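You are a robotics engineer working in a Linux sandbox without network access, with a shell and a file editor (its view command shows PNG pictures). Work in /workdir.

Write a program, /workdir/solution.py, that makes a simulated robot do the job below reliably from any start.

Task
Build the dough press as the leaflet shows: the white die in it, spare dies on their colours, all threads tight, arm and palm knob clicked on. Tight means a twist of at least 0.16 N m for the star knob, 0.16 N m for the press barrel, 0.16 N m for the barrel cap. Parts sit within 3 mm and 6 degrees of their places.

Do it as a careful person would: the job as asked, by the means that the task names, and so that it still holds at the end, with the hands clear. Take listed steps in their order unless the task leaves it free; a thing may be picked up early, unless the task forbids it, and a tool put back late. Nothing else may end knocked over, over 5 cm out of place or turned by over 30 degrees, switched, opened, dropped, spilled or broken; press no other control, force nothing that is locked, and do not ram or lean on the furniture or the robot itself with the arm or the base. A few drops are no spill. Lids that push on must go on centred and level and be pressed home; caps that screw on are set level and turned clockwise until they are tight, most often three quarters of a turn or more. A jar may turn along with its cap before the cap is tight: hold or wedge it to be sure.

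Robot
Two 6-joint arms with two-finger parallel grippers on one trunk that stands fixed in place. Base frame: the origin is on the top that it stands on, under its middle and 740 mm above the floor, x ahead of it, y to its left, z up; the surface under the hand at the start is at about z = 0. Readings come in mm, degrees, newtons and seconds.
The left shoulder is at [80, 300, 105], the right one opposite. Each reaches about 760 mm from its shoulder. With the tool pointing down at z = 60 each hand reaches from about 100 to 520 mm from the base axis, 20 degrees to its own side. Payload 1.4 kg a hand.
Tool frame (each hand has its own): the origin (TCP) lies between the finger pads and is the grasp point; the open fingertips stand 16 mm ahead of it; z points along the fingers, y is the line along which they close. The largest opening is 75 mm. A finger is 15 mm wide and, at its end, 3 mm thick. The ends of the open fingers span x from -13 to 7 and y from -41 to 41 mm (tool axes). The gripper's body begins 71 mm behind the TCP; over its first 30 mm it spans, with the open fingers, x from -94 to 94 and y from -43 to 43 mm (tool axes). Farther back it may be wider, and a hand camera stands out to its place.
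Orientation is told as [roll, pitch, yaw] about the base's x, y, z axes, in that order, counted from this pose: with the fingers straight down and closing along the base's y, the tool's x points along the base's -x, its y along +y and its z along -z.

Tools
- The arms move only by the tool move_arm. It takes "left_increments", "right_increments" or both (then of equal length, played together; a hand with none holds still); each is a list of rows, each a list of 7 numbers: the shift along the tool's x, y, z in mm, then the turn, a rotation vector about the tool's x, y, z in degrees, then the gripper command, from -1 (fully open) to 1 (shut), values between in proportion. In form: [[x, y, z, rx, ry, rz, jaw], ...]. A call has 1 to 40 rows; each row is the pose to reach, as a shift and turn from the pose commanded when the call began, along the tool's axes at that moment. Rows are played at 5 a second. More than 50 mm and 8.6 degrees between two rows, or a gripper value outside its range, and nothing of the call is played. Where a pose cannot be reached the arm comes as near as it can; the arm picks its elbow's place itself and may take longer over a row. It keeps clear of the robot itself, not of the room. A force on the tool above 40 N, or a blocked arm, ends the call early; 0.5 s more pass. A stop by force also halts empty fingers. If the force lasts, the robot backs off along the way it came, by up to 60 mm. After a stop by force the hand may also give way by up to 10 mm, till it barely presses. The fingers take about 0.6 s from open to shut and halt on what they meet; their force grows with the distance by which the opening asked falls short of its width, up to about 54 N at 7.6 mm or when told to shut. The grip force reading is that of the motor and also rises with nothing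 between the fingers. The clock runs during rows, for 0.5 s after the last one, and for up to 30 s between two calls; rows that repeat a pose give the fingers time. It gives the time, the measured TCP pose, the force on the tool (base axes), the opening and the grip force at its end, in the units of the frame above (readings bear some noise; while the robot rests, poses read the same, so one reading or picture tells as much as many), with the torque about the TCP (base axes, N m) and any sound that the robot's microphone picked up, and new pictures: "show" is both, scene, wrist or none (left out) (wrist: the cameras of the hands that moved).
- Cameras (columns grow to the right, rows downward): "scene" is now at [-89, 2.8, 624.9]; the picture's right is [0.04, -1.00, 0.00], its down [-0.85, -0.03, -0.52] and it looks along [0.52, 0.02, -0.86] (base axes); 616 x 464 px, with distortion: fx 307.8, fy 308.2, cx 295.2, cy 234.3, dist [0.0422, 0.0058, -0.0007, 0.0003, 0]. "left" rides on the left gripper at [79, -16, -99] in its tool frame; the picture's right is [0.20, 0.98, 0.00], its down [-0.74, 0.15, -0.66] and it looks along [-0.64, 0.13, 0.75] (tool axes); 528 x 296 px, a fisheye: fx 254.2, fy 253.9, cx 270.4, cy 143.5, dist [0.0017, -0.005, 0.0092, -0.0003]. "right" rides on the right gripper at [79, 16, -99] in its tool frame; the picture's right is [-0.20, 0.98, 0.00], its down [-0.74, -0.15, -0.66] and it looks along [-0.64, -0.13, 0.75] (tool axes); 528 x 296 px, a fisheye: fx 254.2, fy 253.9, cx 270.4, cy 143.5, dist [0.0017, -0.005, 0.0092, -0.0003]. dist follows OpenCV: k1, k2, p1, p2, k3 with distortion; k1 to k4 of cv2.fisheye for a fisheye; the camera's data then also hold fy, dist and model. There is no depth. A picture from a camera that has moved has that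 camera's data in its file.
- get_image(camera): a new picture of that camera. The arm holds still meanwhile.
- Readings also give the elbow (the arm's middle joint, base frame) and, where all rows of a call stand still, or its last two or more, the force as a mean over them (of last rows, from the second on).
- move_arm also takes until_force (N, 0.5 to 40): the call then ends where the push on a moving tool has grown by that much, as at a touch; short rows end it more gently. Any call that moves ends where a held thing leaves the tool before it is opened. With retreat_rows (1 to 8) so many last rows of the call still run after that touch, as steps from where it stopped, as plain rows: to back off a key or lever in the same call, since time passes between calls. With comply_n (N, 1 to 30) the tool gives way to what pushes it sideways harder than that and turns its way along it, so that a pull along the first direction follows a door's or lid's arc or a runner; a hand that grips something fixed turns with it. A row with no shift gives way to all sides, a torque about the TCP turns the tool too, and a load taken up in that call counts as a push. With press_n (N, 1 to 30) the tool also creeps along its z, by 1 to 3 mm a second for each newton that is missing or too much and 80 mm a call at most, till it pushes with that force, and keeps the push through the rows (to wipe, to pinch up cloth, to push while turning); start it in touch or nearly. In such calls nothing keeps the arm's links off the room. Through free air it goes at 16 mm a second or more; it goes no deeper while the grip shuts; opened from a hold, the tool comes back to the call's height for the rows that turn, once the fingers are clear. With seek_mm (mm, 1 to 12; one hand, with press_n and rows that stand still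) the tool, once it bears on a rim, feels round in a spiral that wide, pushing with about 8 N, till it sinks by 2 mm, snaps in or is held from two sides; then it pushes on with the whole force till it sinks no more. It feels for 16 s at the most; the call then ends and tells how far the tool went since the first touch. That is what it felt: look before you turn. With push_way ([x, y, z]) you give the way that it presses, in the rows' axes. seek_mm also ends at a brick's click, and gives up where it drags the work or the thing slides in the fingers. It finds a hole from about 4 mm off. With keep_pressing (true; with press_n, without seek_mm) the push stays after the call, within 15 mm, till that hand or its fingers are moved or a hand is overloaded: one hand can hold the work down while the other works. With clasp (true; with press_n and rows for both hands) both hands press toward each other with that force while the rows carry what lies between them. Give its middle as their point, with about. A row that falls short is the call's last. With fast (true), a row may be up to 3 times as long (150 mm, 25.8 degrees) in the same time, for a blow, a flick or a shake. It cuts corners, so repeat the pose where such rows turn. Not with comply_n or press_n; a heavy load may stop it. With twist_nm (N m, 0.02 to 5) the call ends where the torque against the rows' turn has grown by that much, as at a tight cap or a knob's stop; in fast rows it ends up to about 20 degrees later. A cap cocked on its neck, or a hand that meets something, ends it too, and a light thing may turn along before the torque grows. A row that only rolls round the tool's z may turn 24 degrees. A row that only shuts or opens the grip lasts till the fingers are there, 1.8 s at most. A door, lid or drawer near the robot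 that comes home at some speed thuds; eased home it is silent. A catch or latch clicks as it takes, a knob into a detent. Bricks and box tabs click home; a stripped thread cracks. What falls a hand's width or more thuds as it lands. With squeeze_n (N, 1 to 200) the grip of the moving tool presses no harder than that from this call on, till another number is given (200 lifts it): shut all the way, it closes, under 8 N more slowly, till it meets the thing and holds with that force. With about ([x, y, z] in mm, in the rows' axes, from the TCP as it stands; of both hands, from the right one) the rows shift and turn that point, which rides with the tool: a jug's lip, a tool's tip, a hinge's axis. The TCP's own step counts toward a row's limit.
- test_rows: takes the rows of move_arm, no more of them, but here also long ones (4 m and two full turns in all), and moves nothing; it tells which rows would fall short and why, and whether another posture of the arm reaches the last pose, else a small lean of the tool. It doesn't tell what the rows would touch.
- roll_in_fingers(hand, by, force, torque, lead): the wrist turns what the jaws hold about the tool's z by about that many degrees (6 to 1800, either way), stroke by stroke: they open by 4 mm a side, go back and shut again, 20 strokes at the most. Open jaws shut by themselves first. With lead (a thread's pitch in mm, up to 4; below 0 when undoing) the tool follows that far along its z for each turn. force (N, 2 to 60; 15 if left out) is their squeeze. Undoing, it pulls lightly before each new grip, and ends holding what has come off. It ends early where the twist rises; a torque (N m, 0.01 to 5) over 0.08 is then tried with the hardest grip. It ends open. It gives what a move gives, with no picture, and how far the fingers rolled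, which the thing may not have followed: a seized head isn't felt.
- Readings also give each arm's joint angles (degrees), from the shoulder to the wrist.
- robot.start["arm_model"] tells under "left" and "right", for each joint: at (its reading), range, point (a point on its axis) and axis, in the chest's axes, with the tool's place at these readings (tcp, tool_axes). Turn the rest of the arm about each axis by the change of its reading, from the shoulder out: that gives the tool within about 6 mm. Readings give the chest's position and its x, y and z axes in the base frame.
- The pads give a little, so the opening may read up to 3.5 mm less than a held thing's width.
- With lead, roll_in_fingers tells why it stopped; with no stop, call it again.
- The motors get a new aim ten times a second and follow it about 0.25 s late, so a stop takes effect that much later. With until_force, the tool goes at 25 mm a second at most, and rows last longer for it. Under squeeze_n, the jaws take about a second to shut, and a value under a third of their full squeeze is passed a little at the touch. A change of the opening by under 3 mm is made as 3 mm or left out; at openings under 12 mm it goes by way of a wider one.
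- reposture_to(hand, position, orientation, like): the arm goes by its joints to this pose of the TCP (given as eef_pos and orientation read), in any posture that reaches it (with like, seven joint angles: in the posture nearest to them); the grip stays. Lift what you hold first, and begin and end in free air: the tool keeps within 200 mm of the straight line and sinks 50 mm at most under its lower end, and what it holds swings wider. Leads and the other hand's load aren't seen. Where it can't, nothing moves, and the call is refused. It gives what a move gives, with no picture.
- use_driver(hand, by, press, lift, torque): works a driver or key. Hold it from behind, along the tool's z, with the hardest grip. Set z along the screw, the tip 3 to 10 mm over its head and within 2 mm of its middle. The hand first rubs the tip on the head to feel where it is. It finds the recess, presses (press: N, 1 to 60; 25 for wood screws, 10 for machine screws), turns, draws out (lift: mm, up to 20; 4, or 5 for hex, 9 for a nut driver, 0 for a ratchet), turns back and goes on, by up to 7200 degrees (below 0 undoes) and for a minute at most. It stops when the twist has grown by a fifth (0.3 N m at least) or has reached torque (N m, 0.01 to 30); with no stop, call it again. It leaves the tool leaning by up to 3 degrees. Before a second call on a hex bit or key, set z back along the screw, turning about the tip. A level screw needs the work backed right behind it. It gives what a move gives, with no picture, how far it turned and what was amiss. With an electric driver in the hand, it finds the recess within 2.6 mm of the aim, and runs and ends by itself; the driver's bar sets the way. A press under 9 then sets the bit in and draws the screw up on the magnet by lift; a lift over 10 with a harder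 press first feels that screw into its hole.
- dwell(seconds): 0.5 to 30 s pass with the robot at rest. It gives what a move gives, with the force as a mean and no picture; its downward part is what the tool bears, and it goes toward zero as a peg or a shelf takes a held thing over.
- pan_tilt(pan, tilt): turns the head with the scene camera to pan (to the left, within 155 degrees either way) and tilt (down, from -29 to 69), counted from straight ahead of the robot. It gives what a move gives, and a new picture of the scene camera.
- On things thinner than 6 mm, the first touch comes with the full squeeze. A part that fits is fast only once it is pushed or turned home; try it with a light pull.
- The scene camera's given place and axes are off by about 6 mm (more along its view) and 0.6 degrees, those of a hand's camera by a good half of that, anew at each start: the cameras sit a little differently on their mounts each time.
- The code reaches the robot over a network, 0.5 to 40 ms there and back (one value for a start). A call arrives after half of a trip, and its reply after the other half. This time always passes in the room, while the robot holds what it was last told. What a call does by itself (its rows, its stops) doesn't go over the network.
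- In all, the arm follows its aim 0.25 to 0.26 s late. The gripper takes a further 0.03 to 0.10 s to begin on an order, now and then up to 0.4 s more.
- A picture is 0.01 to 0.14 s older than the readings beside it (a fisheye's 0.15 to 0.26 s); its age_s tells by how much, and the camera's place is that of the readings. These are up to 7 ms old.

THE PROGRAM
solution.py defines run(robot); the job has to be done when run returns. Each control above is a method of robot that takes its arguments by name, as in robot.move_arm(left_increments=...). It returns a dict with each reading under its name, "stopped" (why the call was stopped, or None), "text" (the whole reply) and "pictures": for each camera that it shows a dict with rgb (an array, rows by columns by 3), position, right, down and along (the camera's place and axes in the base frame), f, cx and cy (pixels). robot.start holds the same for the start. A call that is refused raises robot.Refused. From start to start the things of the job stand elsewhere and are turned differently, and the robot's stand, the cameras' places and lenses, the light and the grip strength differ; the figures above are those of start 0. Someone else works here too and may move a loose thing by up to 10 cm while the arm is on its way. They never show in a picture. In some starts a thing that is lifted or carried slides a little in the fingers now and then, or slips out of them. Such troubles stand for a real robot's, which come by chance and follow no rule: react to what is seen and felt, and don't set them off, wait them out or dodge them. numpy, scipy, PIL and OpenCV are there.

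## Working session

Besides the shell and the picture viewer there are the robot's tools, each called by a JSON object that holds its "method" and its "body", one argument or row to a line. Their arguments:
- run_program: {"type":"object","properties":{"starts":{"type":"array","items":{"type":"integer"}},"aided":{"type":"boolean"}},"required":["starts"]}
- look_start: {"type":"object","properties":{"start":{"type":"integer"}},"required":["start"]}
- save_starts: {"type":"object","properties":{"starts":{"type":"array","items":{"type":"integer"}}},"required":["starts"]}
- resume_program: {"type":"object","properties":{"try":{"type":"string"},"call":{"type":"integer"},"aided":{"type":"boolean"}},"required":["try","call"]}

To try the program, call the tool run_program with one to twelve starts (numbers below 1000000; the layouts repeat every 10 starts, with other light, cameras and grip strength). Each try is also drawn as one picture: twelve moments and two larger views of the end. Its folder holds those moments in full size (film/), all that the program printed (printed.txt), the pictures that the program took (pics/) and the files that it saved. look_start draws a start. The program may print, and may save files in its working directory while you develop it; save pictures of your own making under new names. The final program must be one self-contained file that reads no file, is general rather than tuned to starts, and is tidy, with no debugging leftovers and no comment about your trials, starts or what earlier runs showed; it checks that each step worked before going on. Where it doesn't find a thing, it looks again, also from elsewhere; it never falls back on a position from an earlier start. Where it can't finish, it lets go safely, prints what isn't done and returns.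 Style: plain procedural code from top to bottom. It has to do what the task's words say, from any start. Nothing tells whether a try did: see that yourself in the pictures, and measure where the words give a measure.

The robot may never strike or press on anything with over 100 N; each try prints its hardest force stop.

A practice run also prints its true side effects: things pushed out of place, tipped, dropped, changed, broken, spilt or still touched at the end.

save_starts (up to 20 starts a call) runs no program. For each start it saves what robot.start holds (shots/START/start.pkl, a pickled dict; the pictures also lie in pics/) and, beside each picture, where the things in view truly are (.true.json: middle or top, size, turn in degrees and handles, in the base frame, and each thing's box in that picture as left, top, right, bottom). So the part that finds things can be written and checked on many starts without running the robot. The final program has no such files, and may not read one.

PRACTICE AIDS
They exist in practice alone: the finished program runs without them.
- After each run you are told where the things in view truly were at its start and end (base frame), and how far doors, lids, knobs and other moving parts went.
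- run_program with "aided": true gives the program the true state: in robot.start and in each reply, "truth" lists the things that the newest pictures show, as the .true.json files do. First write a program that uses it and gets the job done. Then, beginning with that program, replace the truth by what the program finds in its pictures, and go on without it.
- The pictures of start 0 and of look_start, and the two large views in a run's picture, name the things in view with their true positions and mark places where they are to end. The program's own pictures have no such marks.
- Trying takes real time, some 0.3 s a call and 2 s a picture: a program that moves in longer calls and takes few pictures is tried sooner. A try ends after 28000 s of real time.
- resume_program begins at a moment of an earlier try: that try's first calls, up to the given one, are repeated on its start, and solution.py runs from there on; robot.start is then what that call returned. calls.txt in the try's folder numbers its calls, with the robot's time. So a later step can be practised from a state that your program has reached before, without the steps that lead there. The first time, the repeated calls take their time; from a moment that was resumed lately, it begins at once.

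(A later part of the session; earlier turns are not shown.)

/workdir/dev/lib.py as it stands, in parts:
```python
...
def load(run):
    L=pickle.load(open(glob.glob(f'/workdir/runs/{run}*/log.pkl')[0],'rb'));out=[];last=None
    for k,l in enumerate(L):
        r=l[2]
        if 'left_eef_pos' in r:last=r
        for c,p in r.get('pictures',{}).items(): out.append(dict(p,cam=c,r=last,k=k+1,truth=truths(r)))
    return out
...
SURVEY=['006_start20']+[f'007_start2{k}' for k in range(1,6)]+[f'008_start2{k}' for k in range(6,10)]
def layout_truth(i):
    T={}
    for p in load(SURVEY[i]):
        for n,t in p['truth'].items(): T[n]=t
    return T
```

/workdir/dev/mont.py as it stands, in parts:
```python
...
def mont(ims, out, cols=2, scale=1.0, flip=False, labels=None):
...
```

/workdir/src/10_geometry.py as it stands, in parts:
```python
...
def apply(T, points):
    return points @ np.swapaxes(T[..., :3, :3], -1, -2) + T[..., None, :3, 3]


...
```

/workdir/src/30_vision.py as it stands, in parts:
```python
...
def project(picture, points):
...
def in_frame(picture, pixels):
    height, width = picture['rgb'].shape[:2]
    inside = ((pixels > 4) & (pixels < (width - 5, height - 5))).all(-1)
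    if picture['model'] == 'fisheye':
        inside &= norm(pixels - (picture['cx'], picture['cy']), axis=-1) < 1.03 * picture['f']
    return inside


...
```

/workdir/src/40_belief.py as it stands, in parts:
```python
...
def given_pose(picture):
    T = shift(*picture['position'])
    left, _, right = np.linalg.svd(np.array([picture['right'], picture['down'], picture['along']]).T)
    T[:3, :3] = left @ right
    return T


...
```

```bash
cd /workdir; cat dev/hooks.py dev/sim.py dev/lib.py dev/t8.py dev/zoom.py
```

```text
# ================= DEV ONLY
import pickle, time, traceback, os
np.set_printoptions(precision=1,suppress=True,linewidth=220)
DEV={'n':0,'log':open('log.txt','w'),'pics':[],'t0':time.time(),'truth':{},'k':0}
TRUE={'dough press stand':'stand','dough press leaflet':'leaflet','die board':'left board','press parts board':'right board','steel drip cup':'drip cup','press plunger':'plunger','press barrel':'barrel',**{c+' press die':c+' die' for c in('red','yellow','green','blue','white')}}
def log(*a):
    print('[%d %.0fs]'%(DEV['n'],JOB['reading']['time']),*a,file=DEV['log']);DEV['log'].flush()
def say(*a): log(*a);print('[%d]'%DEV['n'],*a)
def true_pose(n,t):
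    R=turn('z',t['yaw']+(90 if n=='leaflet' else 0));c=t['centre']
    if n in('stand','leaflet','left board','right board'): return shift(c[0],c[1],0)@R
    return shift(*c)@R@shift(-53.5*(n=='press arm'),0,-t['size'][2]/2)
def brief(T): return '(%.1f %.1f %.1f | %.1f %.1f yaw %.1f)'%(*T[:3,3],np.degrees(T[0,2]),np.degrees(T[1,2]),angle(T[1,0],T[0,0]))
_act=act
def act(control,**k):
    DEV['n']+=1
    r=_act(control,**k)
    for t in r.get('truth') or []: DEV['truth'][TRUE.get(t['name'],t['name'])]=dict(t,n=DEV['n'])
    extra=[l for l in r['text'].split('\n') if not l.startswith(('time:','left_','right_','chest','head pan','left joints','right joints')) and l.strip()]
    if control!='get_image':
        h=k.get('hand') or ('left' if 'left_increments' in k else 'right')
        o={a:(np.round(b,2).tolist() if a in('push_way','about') else b) for a,b in k.items() if 'increments' not in a and a not in('hand','position','orientation')}
        log('  ',control[:4],h[0],len(k.get(h+'_increments',[])),o or '',where(h)[:3,3],'e',JOB[h]['motors'].round(0),'F',r[h+'_wrist_force'],r[h+'_wrist_torque'],'op',r[h+'_opening'],' / '.join(extra)[:400])
    return r
_look=look
def look(camera):
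    p=_look(camera);p['fits']=[];p['n']=DEV['n'];flush_pics();DEV['pics'].append(p)
    pickle.dump(({k:v for k,v in JOB.items() if k!='robot' and k!='reading'},{k:v for k,v in JOB['reading'].items() if k!='pictures'},{k:p[k] for k in p if k not in('smooth','channels','level','ridges','fits','maps')},DEV['truth']),open('v%03d.pkl'%DEV['n'],'wb'))
    return p
def flush_pics():
    for p in DEV['pics']:
        im=cv2.resize(np.ascontiguousarray(p['rgb'][...,::-1]),None,fx=2,fy=2,interpolation=cv2.INTER_CUBIC)
        for f in p['fits']:
            for u,g in zip(f['pixels'],f['hits']):
                x,y=np.round((u+.5)*2-.5).astype(int)
                if 0<=x<im.shape[1]-1 and 0<=y<im.shape[0]-1: im[y:y+2,x:x+2]=(0,255,0) if g>.4 else (255,0,255)
        cv2.imwrite('v%03d.jpg'%p['n'],im[::-1,::-1] if p['model']=='fisheye' else im)
    DEV['pics']=[]
_match=match
def match(name,picture,*a,**k):
    f=_match(name,picture,*a,**k);DEV['last']=f
    if f: picture.setdefault('fits',[]).append(f)
    return f
_spot=spot
def spot(name,picture,*a,**k):
    before=relative(name,picture['camera'])[0];r=_spot(name,picture,*a,**k);f=DEV['last']
    d=untwist(inv(before)@relative(name,picture['camera'])[0]);t=DEV['truth'].get(name);e=''
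    if t and t['n']==picture.get('n'):
        c=apply(where(name),np.array([[53.5*(name=='press arm'),0,t['size'][2]/2]]))[0];e='err %s tilt %.0f/%s'%(c-t['centre'],lean(where(name)),t.get('tilt',0))
    log('spot',name,picture['camera'][:5],r,'m %.2f n %d s %.1f'%(f['match'],f['amount'],f['strain']) if f else '','d',d,e)
    return r
def snapshot(tag):
    pickle.dump({k:v for k,v in JOB.items() if k!='robot' and k!='reading'},open('snap%03d.pkl'%DEV['n'],'wb'));log('SNAP',tag)
def cheat(robot):
    JOB.update(robot=robot,reading=robot.start,failed={},done=[]);JOB['left bound']=700.0;start_belief()
    for h in SIDE: spot(h,take_in(h,robot.start['pictures'][h]))
    for t in robot.start['truth']: DEV['truth'][TRUE.get(t['name'],t['name'])]=dict(t,n=0)
    for h in SIDE: park(h)
    for pan in (24,-24): act('pan_tilt',pan=pan,tilt=60)
    retruth()
    JOB['left bound']=max(450,max(where(n)[1,3] for n in known_things() if 'board' not in n))+55
HEAD={1:-140,2:-170,3:135,4:-95,5:5,6:90,7:45,8:115,9:120}
def retruth():
    for n,t in DEV['truth'].items():
        if n in SHAPES and n not in JOB['done']:
            P=true_pose(n,t);cov=spread((3,3,1),(1.5,1.5,2))
            if t.get('tilt',0)>3: cov=spread(3,(12,12,3))
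            if n=='cleaning pin':P=shift(*t['centre'][:2],8.5)
            if n in('stand','leaflet','left board','right board'): cov=spread((2,2,.3),(.15,.15,1))
            believe(n,P,cov)
def guarded(f):
    def run(robot):
        try: f(robot)
        except Exception: say(traceback.format_exc()[-900:])
        flush_pics();pickle.dump(DEV.get('steers'),open('steers.pkl','wb'));say('real %.0f s, sim %.0f s, cpu %.0f s'%(time.time()-DEV['t0'],JOB['reading']['time'],time.process_time()))
    return run
def calib(h):
    for az,xy in ((0,(330,200)),(30,(300,330))):
        T=shift(xy[0],xy[1]*SIDE[h]+40*(h=='right'),165)@turn('z',SIDE[h]*(-35+az))@turn('y',-15)@DOWN
        travel(h,joints_for(h,T),3);p=look(h)
        for n in ('stand',h+' board'): spot(n,p)
    park(h)
_glide=glide
def glide(hand,T,*a,**k):
    r=_glide(hand,T,*a,**k);l=load_of(hand)
    if l and norm(offset(l[0])[:2])<12:
        S=seat_of(l[0]);w=inv(S)@T@l[1]
        log('      want',w[:3,3],'got',offset(l[0]),'tilt',np.degrees((inv(S)@where(l[0]))[:2,2]),'f',np.array(k.get('force',0)),'lead',JOB[hand]['command']-JOB[hand]['motors'])
    return r
def seen(name): 
    t=DEV['truth'].get(name,{});return '%s c=%s yaw %s tilt %s (call %s)'%(name,t.get('centre'),t.get('yaw'),t.get('tilt'),t.get('n'))
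_swing=swing
def swing(name,h,grip,hs,*c,**k):
    A=seat_of(name);r=_swing(name,h,grip,hs,*c,**k);a,b=hs
    w=inv(A@turn('z',b))@where(h)@inv(grip)
    if b<a and 'force' in k: log('      swing %.0f short %.1f'%(b-a,angle(w[1,0],w[0,0])),w[:3,3],'h %.1f'%c[0][1],'tq',r[h+'_wrist_torque'],'grip',r[h+'_grip_force'],'STOP' if r['stopped'] else '')
    return r
_study=study
def study(name,cameras):
    _study(name,cameras);T=inv(seat_of(name))@where(name);c=relative(name,STEPS[name][0])[2]
    log('  == STUDY',name,offset(name),'tilt',np.degrees(T[:2,2]),'sd',np.sqrt(np.diag(c))[:3].round(2).tolist(),seen(name))
_steer=steer
def steer(hand,way,rest=2,force=(0,0,0),**k):
    a=JOB[hand];m0=a['motors'].copy();sag=a['sag'].copy();r=_steer(hand,way,rest,force,**k);l=load_of(hand)
    DEV.setdefault('steers',[]).append(dict(n=DEV['n'],hand=hand,way=np.array(way),m0=m0,m=a['motors'],c=a['command'],push=a['push'],sag=sag,rest=rest,force=np.array(force),load=l,u=lead_for(hand,posture(hand),(0,0,1))-lead_for(hand,posture(hand),0),q=posture(hand)))
    if 0:
        hd=np.sign(np.array(way[-1])-way[-3]);ok=abs(np.array(way[-1])-way[-3])>.5;u=lead_for(hand,posture(hand),(0,0,1))-a['push']
        res=a['command']-a['motors']-hd*LAG-sag;w=u*ok
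        if (w@u)>.02: log('      WEIGHT',l[0],'%.2f +- %.2f'%(res@w/(w@u),.2/np.sqrt(w@u)))
    return r
"""dry run of solution.py with an ideal kinematic robot and blind vision (finds crashes)"""
import sys,pickle,os,glob,numpy as np
v=sys.argv[1];os.makedirs('/tmp/dry',exist_ok=True);J,R,P,T=pickle.load(open(v,'rb'));os.chdir('/tmp/dry')
G={};exec(compile(open('/workdir/solution.py').read(),'solution.py','exec'),G)
from scipy.spatial.transform import Rotation
class Robot:
    class Refused(Exception): pass
    def __init__(s):
        s.r=dict(R);s.start=dict(R,pictures={});s.T={};s.n=0
        for h in('left','right'):
            a,b,c=R[h+'_orientation'];s.T[h]=G['shift'](*R[h+'_eef_pos'])@G['turn']('z',c)@G['turn']('y',b)@G['turn']('x',a)@G['DOWN']
    def out(s,**k):
        for h in s.T: s.r[h+'_eef_pos']=s.T[h][:3,3].tolist();s.r[h+'_orientation']=Rotation.from_matrix((s.T[h]@G['DOWN'])[:3,:3]).as_euler('xyz',degrees=True).tolist()
        return dict(s.r,text='heard: snap',stopped=None,truth=[],**k)
    def move_arm(s,**k):
        for h in s.T:
            if h+'_increments' in k:
                w=np.array(k[h+'_increments']);s.T[h]=s.T[h]@G['twist'](w[-1,:6]);s.r['time']+=.2*len(w)+.5
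                o=(1-w[-1,6])*37.5
                was=s.__dict__.get(h);s.__dict__[h]=o<1
                if o<1 and was: o=s.r[h+'_opening']
                elif o<1:
                    n=min((n for n in G["GRIPS"] if n in G["JOB"]["things"] and n not in G["JOB"]["done"] or n=="barrel cap"),key=lambda n:np.linalg.norm(G['apply'](G['where'](n),G['SHAPES'][n]['middle'][None])[0]-s.T[h][:3,3]));o=G['GRIPS'][n]['width']-1
                s.r[h+'_opening']=o;s.n+=1;s.r[h+'_wrist_torque']=[0,0,.5*(s.n%20>12)]
        return s.out()
    def reposture_to(s,**k): return s.out()
    def pan_tilt(s,**k): return s.out(pictures={'scene':P})
    def get_image(s,camera): return {'pictures':{camera:P},'text':'','stopped':None}
def match(name,picture,leeway):
    T=G['relative'](name,picture['camera'])[0];G['_m'](name,picture,leeway) if 0 else 0
    return {'pose':T,'information':np.eye(6),'pull':np.zeros(6),'match':.9,'amount':50,'strain':0,'pixels':np.zeros((1,2)),'hits':np.ones(1)}
G['_match']=match
G['run'](Robot())
import glob,pickle,sys,time,json,os
for _f in sorted(glob.glob('/workdir/src/*.py')): exec(compile(open(_f).read(),_f,'exec'))
from mont import mont
np.set_printoptions(precision=2,suppress=True,linewidth=200)
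TRUE={'dough press stand':'stand','dough press leaflet':'leaflet','die board':'left board','press parts board':'right board','steel drip cup':'drip cup','press plunger':'plunger','press barrel':'barrel',**{c+' press die':c+' die' for c in('red','yellow','green','blue','white')}}
def truths(r): return {TRUE.get(t['name'],t['name']):t for t in r.get('truth',[])}
def true_pose(n,t):
    R=turn('z',t['yaw']+(90 if n=='leaflet' else 0));c=t['centre']
    if n in('stand','leaflet','left board','right board'): return shift(c[0],c[1],0)@R
    return shift(*c)@R@shift(-53.5*(n=='press arm'),0,-t['size'][2]/2)
def load(run):
    L=pickle.load(open(glob.glob(f'/workdir/runs/{run}*/log.pkl')[0],'rb'));out=[];last=None
    for k,l in enumerate(L):
        r=l[2]
        if 'left_eef_pos' in r:last=r
        for c,p in r.get('pictures',{}).items(): out.append(dict(p,cam=c,r=last,k=k+1,truth=truths(r)))
    return out
def draw(pic,fits,k=2,flip=True):
    im=cv2.resize(np.ascontiguousarray(pic['rgb'][...,::-1]),None,fx=k,fy=k,interpolation=cv2.INTER_CUBIC)
    for f in filter(None,fits):
        for u,g in zip(f['pixels'],f['hits']):
            x,y=np.round((u+.5)*k-.5).astype(int)
            if x>=0 and y>=0: im[max(y-(k>2),0):y+1,max(x-(k>2),0):x+1]=(0,255,0) if g>.4 else (255,0,255)
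    return im[::-1,::-1].copy() if pic['model']=='fisheye' and flip else im
def crop(pic,f,out=200,k=4,pad=8):
    im=draw(pic,[f],k,False);u=(f['pixels']+.5)*k;c=(u.max(0)+u.min(0))/2;w=int((u.max(0)-u.min(0)).max()+2*pad*k)
    im=cv2.resize(cv2.getRectSubPix(im,(w,w),tuple(map(float,c))),(out,out),interpolation=cv2.INTER_AREA)
    return im[::-1,::-1].copy() if pic['model']=='fisheye' else im
SURVEY=['006_start20']+[f'007_start2{k}' for k in range(1,6)]+[f'008_start2{k}' for k in range(6,10)]
def layout_truth(i):
    T={}
    for p in load(SURVEY[i]):
        for n,t in p['truth'].items(): T[n]=t
    return T
from lib import *
HEAD={1:-140,2:-170,3:135,4:-95,5:5,6:90,7:45,8:115,9:120}
def fake(i):
    r=pickle.load(open(f'../shots/{i}/start.pkl','rb'));JOB.clear();JOB['reading']=r;JOB['failed']={};start_belief()
    for h in SIDE: JOB[h]['motors']=JOB[h]['command']=PARKED.copy()
    T=layout_truth(i)
    for n,t in T.items():
        if n in SHAPES:
            P=true_pose(n,t)
            if n=='cleaning pin':P=shift(*t['centre'][:2],8.5)
            if n=='barrel' and t.get('tilt',0)>45:P=shift(*t['centre'])@turn('z',HEAD[i])@turn('y',93)@shift(z=-42.5)
            believe(n,P,spread(1,1))
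    JOB['left bound']=max(450,max(where(n)[1,3] for n in known_things() if 'board' not in n))+55
if __name__=='__main__':
  for i in map(int,sys.argv[1]):
    fake(i);out=[];t=time.time()
    for n in STEPS:
        if n not in JOB['things']: believe(n,shift(560,480,0),spread(1,1))
        s=n.replace(' die','').replace('barrel cap','cap').replace('cleaning ','').replace('drip ','').replace('press ','').replace(' knob','')+':'
        for k in range(3):
            try: h,g,pl=plan(n)
            except RuntimeError as e: s+='FAIL';break
            G=GRIPS[n]['poses'][g];s+='%s%d'%(h[0].upper(),round(angle(G[0,2],-G[2,2])*(1 if G[0,0]<0 else -1)))+'/%.0f'%taking_costs(h,n,where(n))[g].min()
            if pl is None: s+='/%.0f'%seating_costs(h,n,G[None]).min();break
            s+='>';believe(n,pl,spread(1,1))
        believe(n,STEPS[n][1],spread(1,1),STEPS[n][0]);out.append(s)
    print(i,' '.join(out),'%.0fs'%(time.time()-t))
"""zoom.py out name size run:n ... : zoomed crops round a thing, raw and with the believed shape's fit"""
from lib import *
out,name,size=sys.argv[1],sys.argv[2].replace('_',' '),int(sys.argv[3]);ims=[];lab=[]
for a in sys.argv[4:]:
    r,n=a.split(':');J,R,p,T=pickle.load(open(glob.glob(f'/workdir/runs/{r}*/v{int(n):03d}.pkl')[0],'rb'));JOB.clear();JOB.update(J);JOB['reading']=R
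    p.setdefault('arms',(np.zeros((0,3)),np.zeros(0)));p=prepare(p);f=match(name,p,spread(1,1))
    if f: ims+=[crop(p,dict(f,hits=f['hits'][:0],pixels=f['pixels']),size,6),crop(p,f,size,6)];lab+=[a,'%.2f'%f['match']]
mont(ims,out,1400//size//2*2,labels=lab)
```

```bash
cd /workdir/dev; cat mont.py; cat t4.py; python3 - <<'E'
from lib import *
P=load(SURVEY[4])
print([(p['k'],p['cam'],p['r']['head pan, tilt'] if 'head pan, tilt' in p['r'] else None) for p in P])
print(P[0]['r'].keys())
print(P[0].keys())
E
ls ../runs/016_start11 | head -30; cat ../runs/016_start11/calls.txt | tail -5
```

```text
import sys, cv2, numpy as np
def mont(ims, out, cols=2, scale=1.0, flip=False, labels=None):
    import os
    if os.path.exists(out): os.remove(out)
    a=[]
    for k,i in enumerate(ims):
        lab=None
        if isinstance(i,str): lab=i.split('/')[-1][:-4]; i=cv2.imread(i)
        if labels: lab=labels[k]
        if flip and i.shape[0]<400: i=i[::-1,::-1]
        i=cv2.resize(np.ascontiguousarray(i),None,fx=scale,fy=scale,interpolation=cv2.INTER_CUBIC if scale>1 else cv2.INTER_AREA)
        if lab: cv2.putText(i,lab,(3,14),0,0.5,(255,0,255),1)
        a.append(i)
    H=max(i.shape[0] for i in a);W=max(i.shape[1] for i in a)
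    a=[np.pad(i,((0,H-i.shape[0]),(0,W-i.shape[1]),(0,0))) for i in a]
    while len(a)%cols:a.append(a[0]*0)
    cv2.imwrite(out,np.vstack([np.hstack(a[k:k+cols]) for k in range(0,len(a),cols)]))
if __name__=='__main__':
    mont(sys.argv[5:],sys.argv[1],int(sys.argv[2]),float(sys.argv[3]),int(sys.argv[4]))
from lib import *
def all_scenes():
    out=[]
    for run in SURVEY:
        P=[p for p in load(run) if p['cam']=='scene'];T={}
        for p in P:T.update(p['truth'])
        out+=[(run[-2:],p,T) for p in P]
    for s in range(20):
        r=pickle.load(open(f'../shots/{s}/start.pkl','rb'))
        out.append((str(s),r['pictures']['scene'],truths({'truth':json.load(open(f'../shots/{s}/pics/000_scene.true.json'))['things']})))
    return out
X,Y=np.meshgrid(np.arange(700,-100,-2.),np.arange(780,-520,-2.),indexing='ij')
def rect(p,z):
    uv=project(p,apply(inv(given_pose(p)),np.stack([X,Y,X*0+z],-1).reshape(-1,3))).reshape(*X.shape,2).astype(np.float32)
    return cv2.remap(p['rgb'],uv,None,cv2.INTER_CUBIC)
if __name__=='__main__':
    A=all_scenes()
    mont([rect(p,12)[...,::-1] for n,p,T in A[0:20:2]+A[21:40:9]][:12],'../pics/a.png',3,.9)
[(4, 'scene', [25.0, 58.0]), (5, 'scene', [-25.0, 62.0]), (7, 'left', [-25.0, 62.0]), (8, 'right', [-25.0, 62.0]), (10, 'left', [-25.0, 62.0]), (11, 'right', [-25.0, 62.0]), (13, 'left', [-25.0, 62.0]), (14, 'right', [-25.0, 62.0]), (16, 'left', [-25.0, 62.0]), (17, 'right', [-25.0, 62.0]), (19, 'right', [-25.0, 62.0])]
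dict_keys(['stopped', 'text', 'time', 'left_eef_pos', 'left_orientation', 'left_wrist_force', 'left_wrist_torque', 'left_opening', 'left_grip_force', 'left_joint angles', 'left_elbow', 'right_eef_pos', 'right_orientation', 'right_wrist_force', 'right_wrist_torque', 'right_opening', 'right_grip_force', 'right_joint angles', 'right_elbow', 'chest position', 'chest axes', 'head pan, tilt', 'truth', 'pictures'])
dict_keys(['position', 'right', 'down', 'along', 'f', 'cx', 'cy', 'fy', 'dist', 'model', 'age_s', 'rgb', 'cam', 'r', 'k', 'truth'])
calls.txt
film
film.png
log.txt
pics
printed.txt
snap337.pkl
snap350.pkl
snap363.pkl
snap388.pkl
snap464.pkl
snap475.pkl
solution.py
steers.pkl
v339.jpg
v339.pkl
v348.jpg
v348.pkl
v349.jpg
v349.pkl
v350.jpg
v350.pkl
v352.jpg
v352.pkl
v353.jpg
v353.pkl
v357.jpg
v357.pkl
v358.jpg
v358.pkl
488 871.4 s move_arm
489 872.5 s move_arm
490 873.6 s move_arm
491 874.7 s move_arm
492 875.8 s move_arm
```

View /workdir/start0/pics/000_scene.png

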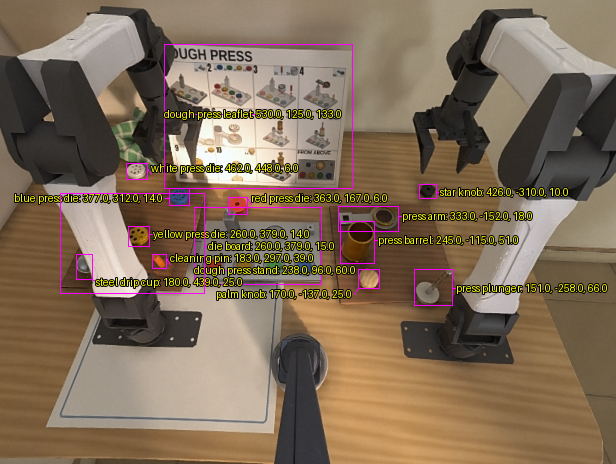

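```bash
cd /workdir/dev; python3 - <<'E'
from lib import *
ims=[];lab=[]
for i,run in enumerate(SURVEY):
    P=[p for p in load(run) if p['cam']=='scene']
    for p in P[:2]: ims.append(p['rgb'][...,::-1]);lab.append(str(i))
mont(ims[:8],'../pics/a.png',2,1.0,labels=lab[:8])
mont(ims[8:16],'../pics/b.png',2,1.0,labels=lab[8:16])
E
```

```text
(no output)
```

View /workdir/pics/b.png

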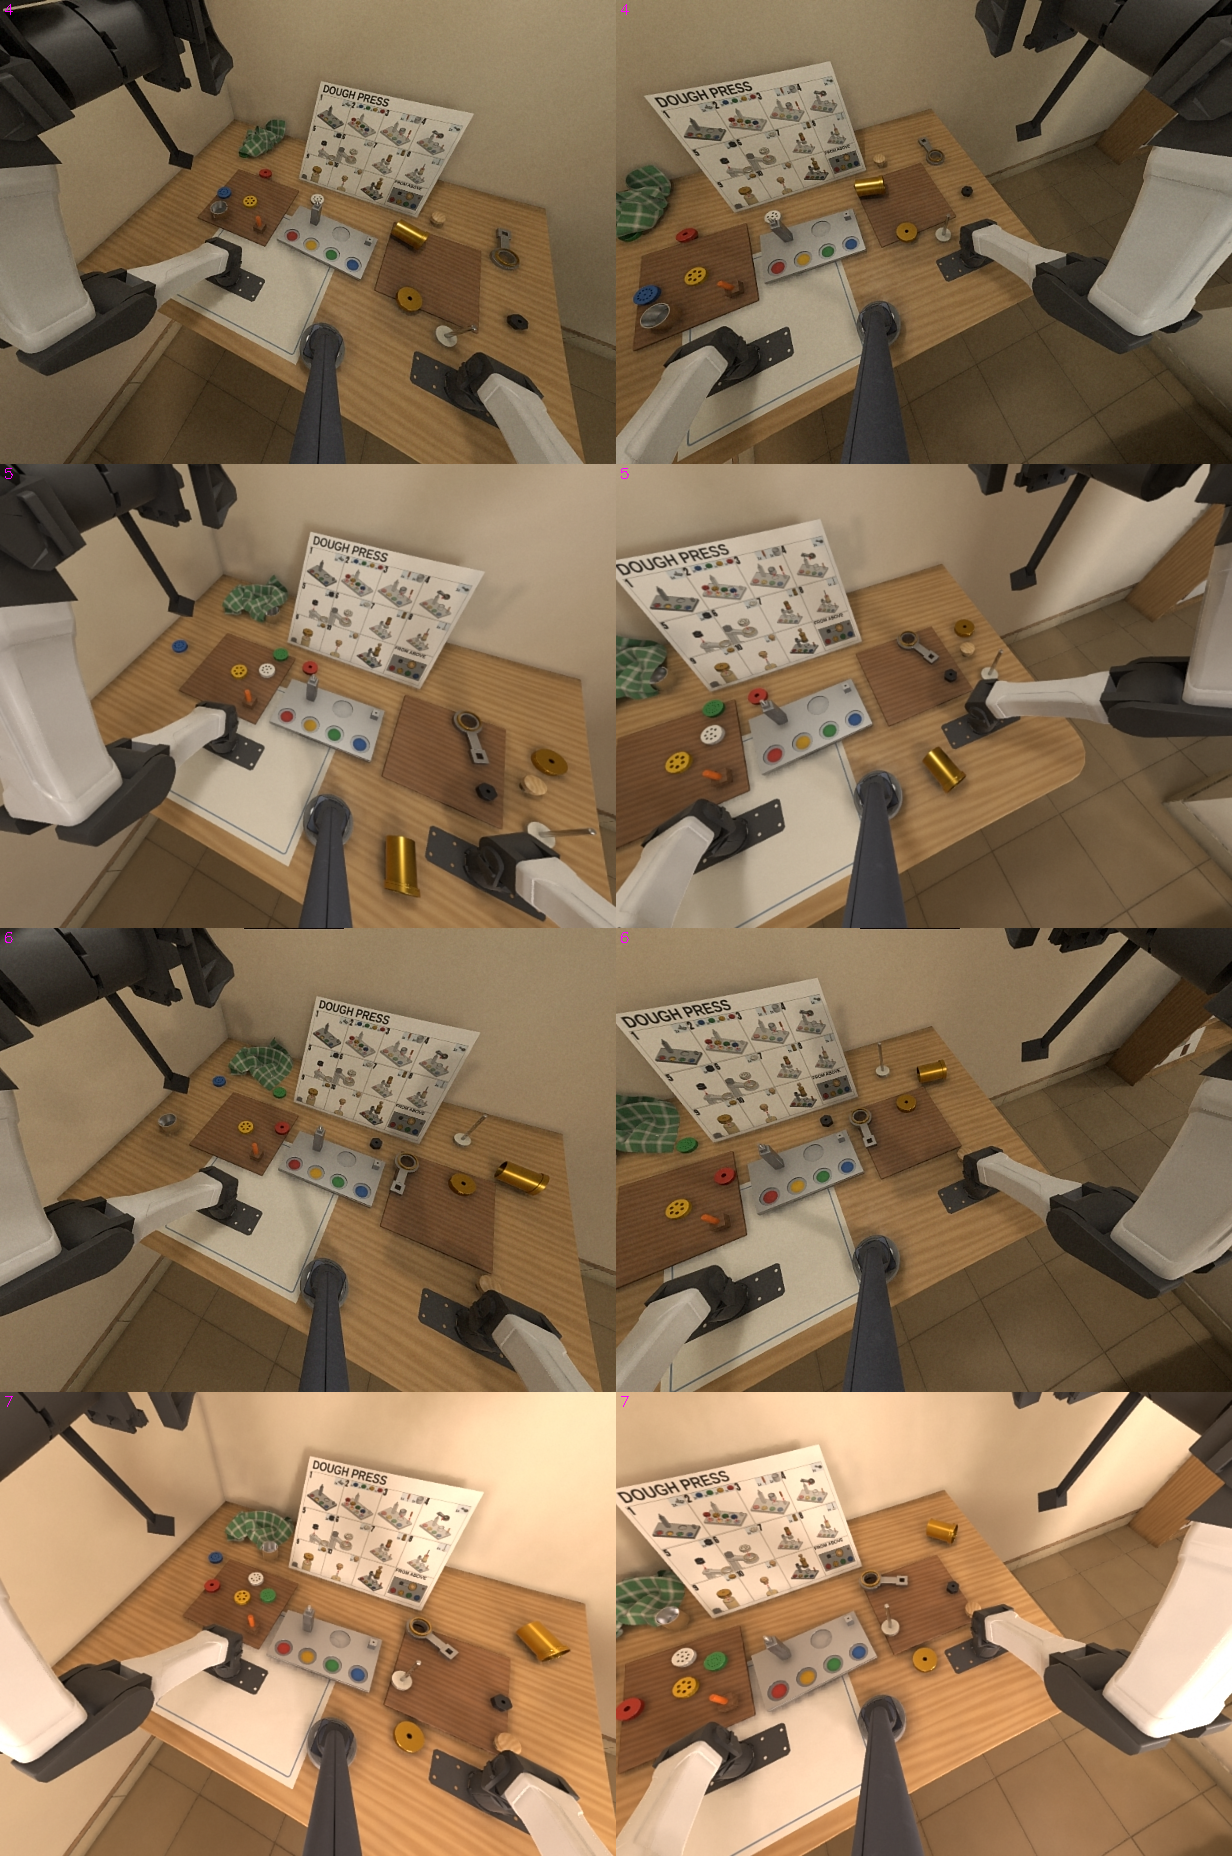

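```bash
cd /workdir/dev; python3 - <<'E'
from lib import *
ims=[];lab=[]
for i in (4,6,5,7):
    T=layout_truth(i);print(i,{k:(v['centre'],v.get('tilt')) for k,v in T.items() if 'die' in k or 'cup' in k or k=='leaflet'})
    c=np.array([[560,480,20.]])
    L=[]
    for p in load(SURVEY[i]):
        q=apply(inv(given_pose(p)),c);u=project(p,q)[0]
        if q[0,2]>0 and in_frame(p,u) and p['cam']!='right':
            w=int(p['f']*300/norm(q));im=cv2.resize(cv2.getRectSubPix(p['rgb'],(w,w),tuple(map(float,u))),(350,350),interpolation=cv2.INTER_CUBIC)[...,::-1]
            L.append((norm(q),im[::-1,::-1] if p['cam']!='scene' else im,'%d %s %d'%(i,p['cam'],p['k'])))
    L.sort(key=lambda a:a[0]);L=(L*4)[:4]
    ims+=[a[1] for a in L];lab+=[a[2] for a in L]
mont(ims,'../pics/a.png',4,1.0,labels=lab)
E
```

```text
4 {'green die': ([521.0, 532.0, 6.0], 0), 'white die': ([422.0, 181.0, 6.0], 0), 'red die': ([453.0, 400.0, 10.0], 12), 'blue die': ([306.0, 479.0, 14.0], 0), 'yellow die': ([310.0, 379.0, 14.0], 0), 'drip cup': ([230.0, 439.0, 25.0], 0)}
6 {'green die': ([500.0, 358.0, 6.0], 0), 'red die': ([356.0, 276.0, 14.0], 0), 'blue die': ([458.0, 578.0, 6.0], 0), 'yellow die': ([310.0, 379.0, 14.0], 0), 'drip cup': ([221.0, 596.0, 17.0], 0), 'leaflet': ([580.0, 87.0, 133.0], 0)}
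5 {'green die': ([371.0, 299.0, 14.0], 0), 'white die': ([299.0, 308.0, 14.0], 0), 'red die': ([368.0, 199.0, 6.0], 0), 'blue die': ([270.0, 605.0, 6.0], 0), 'yellow die': ([260.0, 379.0, 14.0], 0), 'drip cup': ([514.0, 406.0, 17.0], 0), 'leaflet': ([530.0, 98.0, 133.0], 0)}
7 {'green die': ([298.0, 314.0, 14.0], 0), 'white die': ([340.0, 379.0, 14.0], 0), 'red die': ([259.0, 484.0, 14.0], 0), 'blue die': ([369.0, 550.0, 6.0], 0), 'yellow die': ([260.0, 379.0, 14.0], 0), 'drip cup': ([464.0, 396.0, 17.0], 0)}
```

View /workdir/pics/a.png

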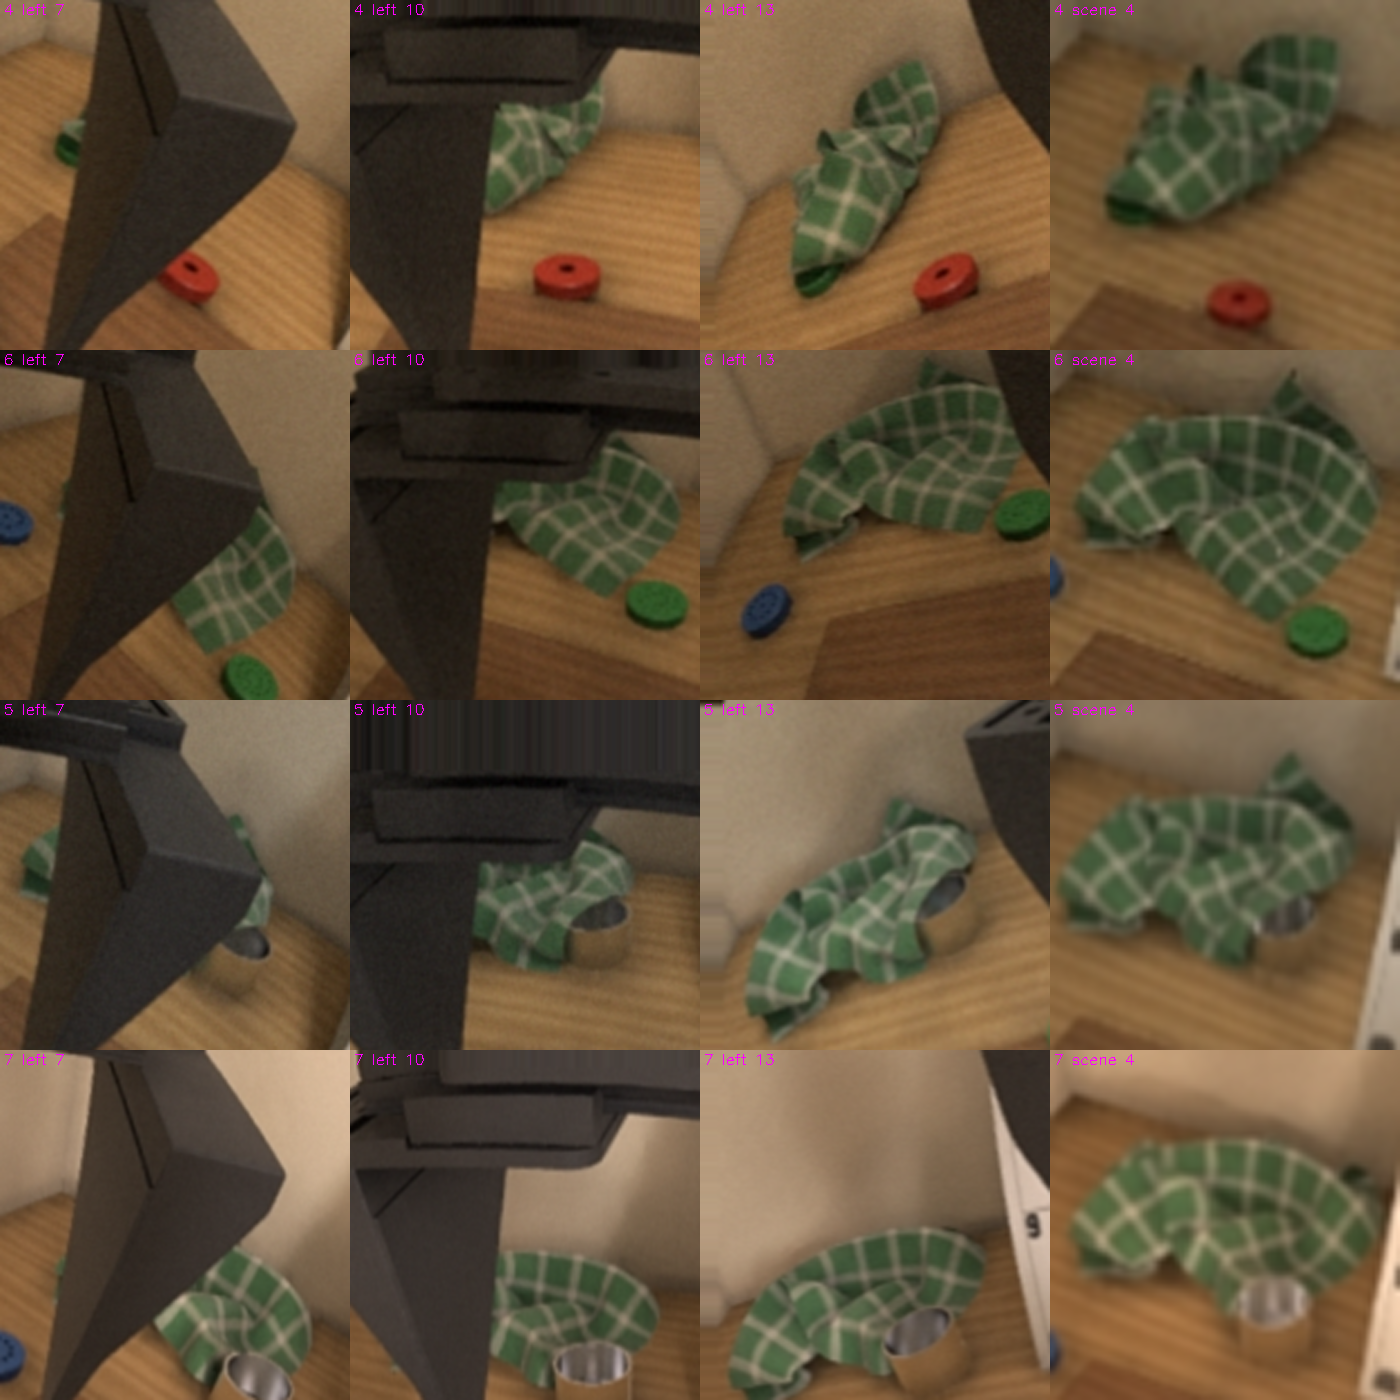

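```bash
cd /workdir/dev; python3 - <<'E'
from lib import *
X,Y=np.meshgrid(np.arange(760,360,-1.),np.arange(720,280,-1.),indexing='ij')
def rect(p,z):
    uv=project(p,apply(inv(given_pose(p)),np.stack([X,Y,X*0+z],-1).reshape(-1,3))).reshape(*X.shape,2).astype(np.float32)
    im=cv2.remap(p['rgb'],uv,None,cv2.INTER_CUBIC)[...,::-1].copy()
    for x in range(400,760,100): im[760-x,::4]=(255,255,0);cv2.putText(im,str(x),(0,760-x),0,.4,(255,255,0))
    for y in range(300,720,100): im[::4,720-y]=(255,255,0);cv2.putText(im,str(y),(720-y,395),0,.4,(255,255,0))
    return im
ims=[]
for i in range(10):
    P=[p for p in load(SURVEY[i]) if p['cam']=='scene'];ims.append(rect(P[0],10))
for s in (14,16):
    ims.append(rect(pickle.load(open(f'../shots/{s}/start.pkl','rb'))['pictures']['scene'],10))
mont(ims,'../pics/a.png',4,.8,labels=list(map(str,range(10)))+['14','16'])
E
```

```text
(no output)
```

View /workdir/pics/a.png

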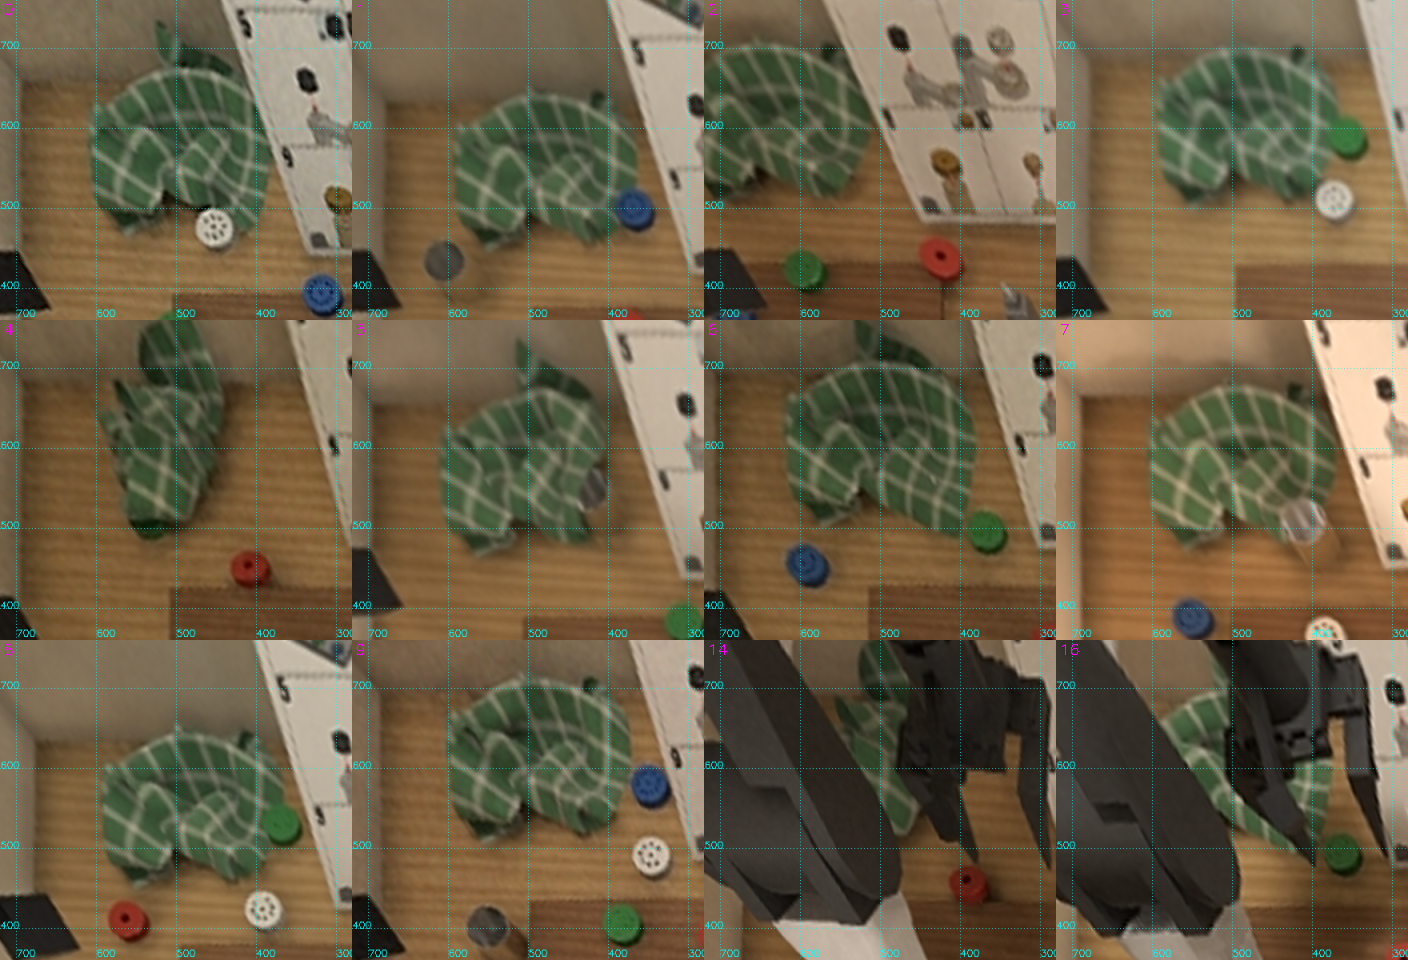

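```bash
cd /workdir; tail -32 runs/016_start11/log.txt | cut -c1-260
```

```text
[489 872s]    move r 3 {'fast': False} [265.3  36.8 252.8] e [60.  3. 78. 56. 91.  2.] F [0.9, 4.5, 9.4] [-0.01, 0.09, 0.0] op 38.5 
[489 872s]       want [-0.8 -1.8  2.7] got [-1.6 -1.   1.7] tilt [-0.1  0.1] f [ 0  0 -5] lead [-0.4  0.2  1.5  3.2  1.  -0.4]
[490 874s]    move r 3 {'fast': False} [264.8  36.1 251.7] e [60.  3. 79. 56. 91.  2.] F [0.2, 2.6, 11.1] [0.02, 0.03, 0.02] op 38.5 
[490 874s]       want [-1.6 -1.   1.2] got [-1.3 -1.9 -0.4] tilt [-0.1  0. ] f [  0   0 -10] lead [-0.4  2.   2.6  6.9  0.8 -0.4]
[491 875s]    move r 3 {'fast': False} [262.9  35.2 249. ] e [60.  2. 81. 55. 91.  2.] F [0.8, 1.6, 17.2] [-0.01, 0.04, 0.03] op 38.5 
[491 875s]       want [-1.3 -1.9 -0.9] got [-1.7 -4.  -3.1] tilt [-0.   0.1] f [  0   0 -16] lead [-0.5  4.2  3.8 11.4  0.7 -0.4]
[492 876s]    move r 3 {'fast': True} [263.3  35.3 241.3] e [60.  3. 81. 55. 91.  2.] F [-0.9, 0.8, 20.5] [0.06, 0.03, 0.02] op 38.5 heard: snap
[492 876s]       want [-1.7 -4.  -3.6] got [ -1.3  -4.2 -10.9] tilt [-0.4  1.2] f [  0   0 -22] lead [-0.4  5.2  6.1 15.2  0.7 -0.5]
[493 876s] ^^^^^
  File "solution.py", line 1401, in run
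    FASTEN[STEPS[name][3]](name,h,az)
    ~~~~~~~~~~~~~~~~~~~~~~^^^^^^^^^^^
  File "solution.py", line 1210, in click_on
    relax(hand)
    ~~~~~^^^^^^
  File "solution.py", line 902, in relax
    play(hand, [arm['motors'] + arm['sag'] + arm['push']])
    ~~~~^^^^^^^^^^^^^^^^^^^^^^^^^^^^^^^^^^^^^^^^^^^^^^^^^^
  File "solution.py", line 817, in play
    reply = act('move_arm', **{hand + '_increments': rows.tolist()}, fast=fast, **options)
  File "solution.py", line 1292, in act
    r=_act(control,**k)
  File "solution.py", line 794, in act
    reply = getattr(JOB['robot'], control)(**arguments)
    return self._answer()
           ~~~~~~~~~~~~^^
Refused: row 1 steps farther than a row can; nothing moved

[493 876s] real 513 s, sim 876 s, cpu 22 s
```

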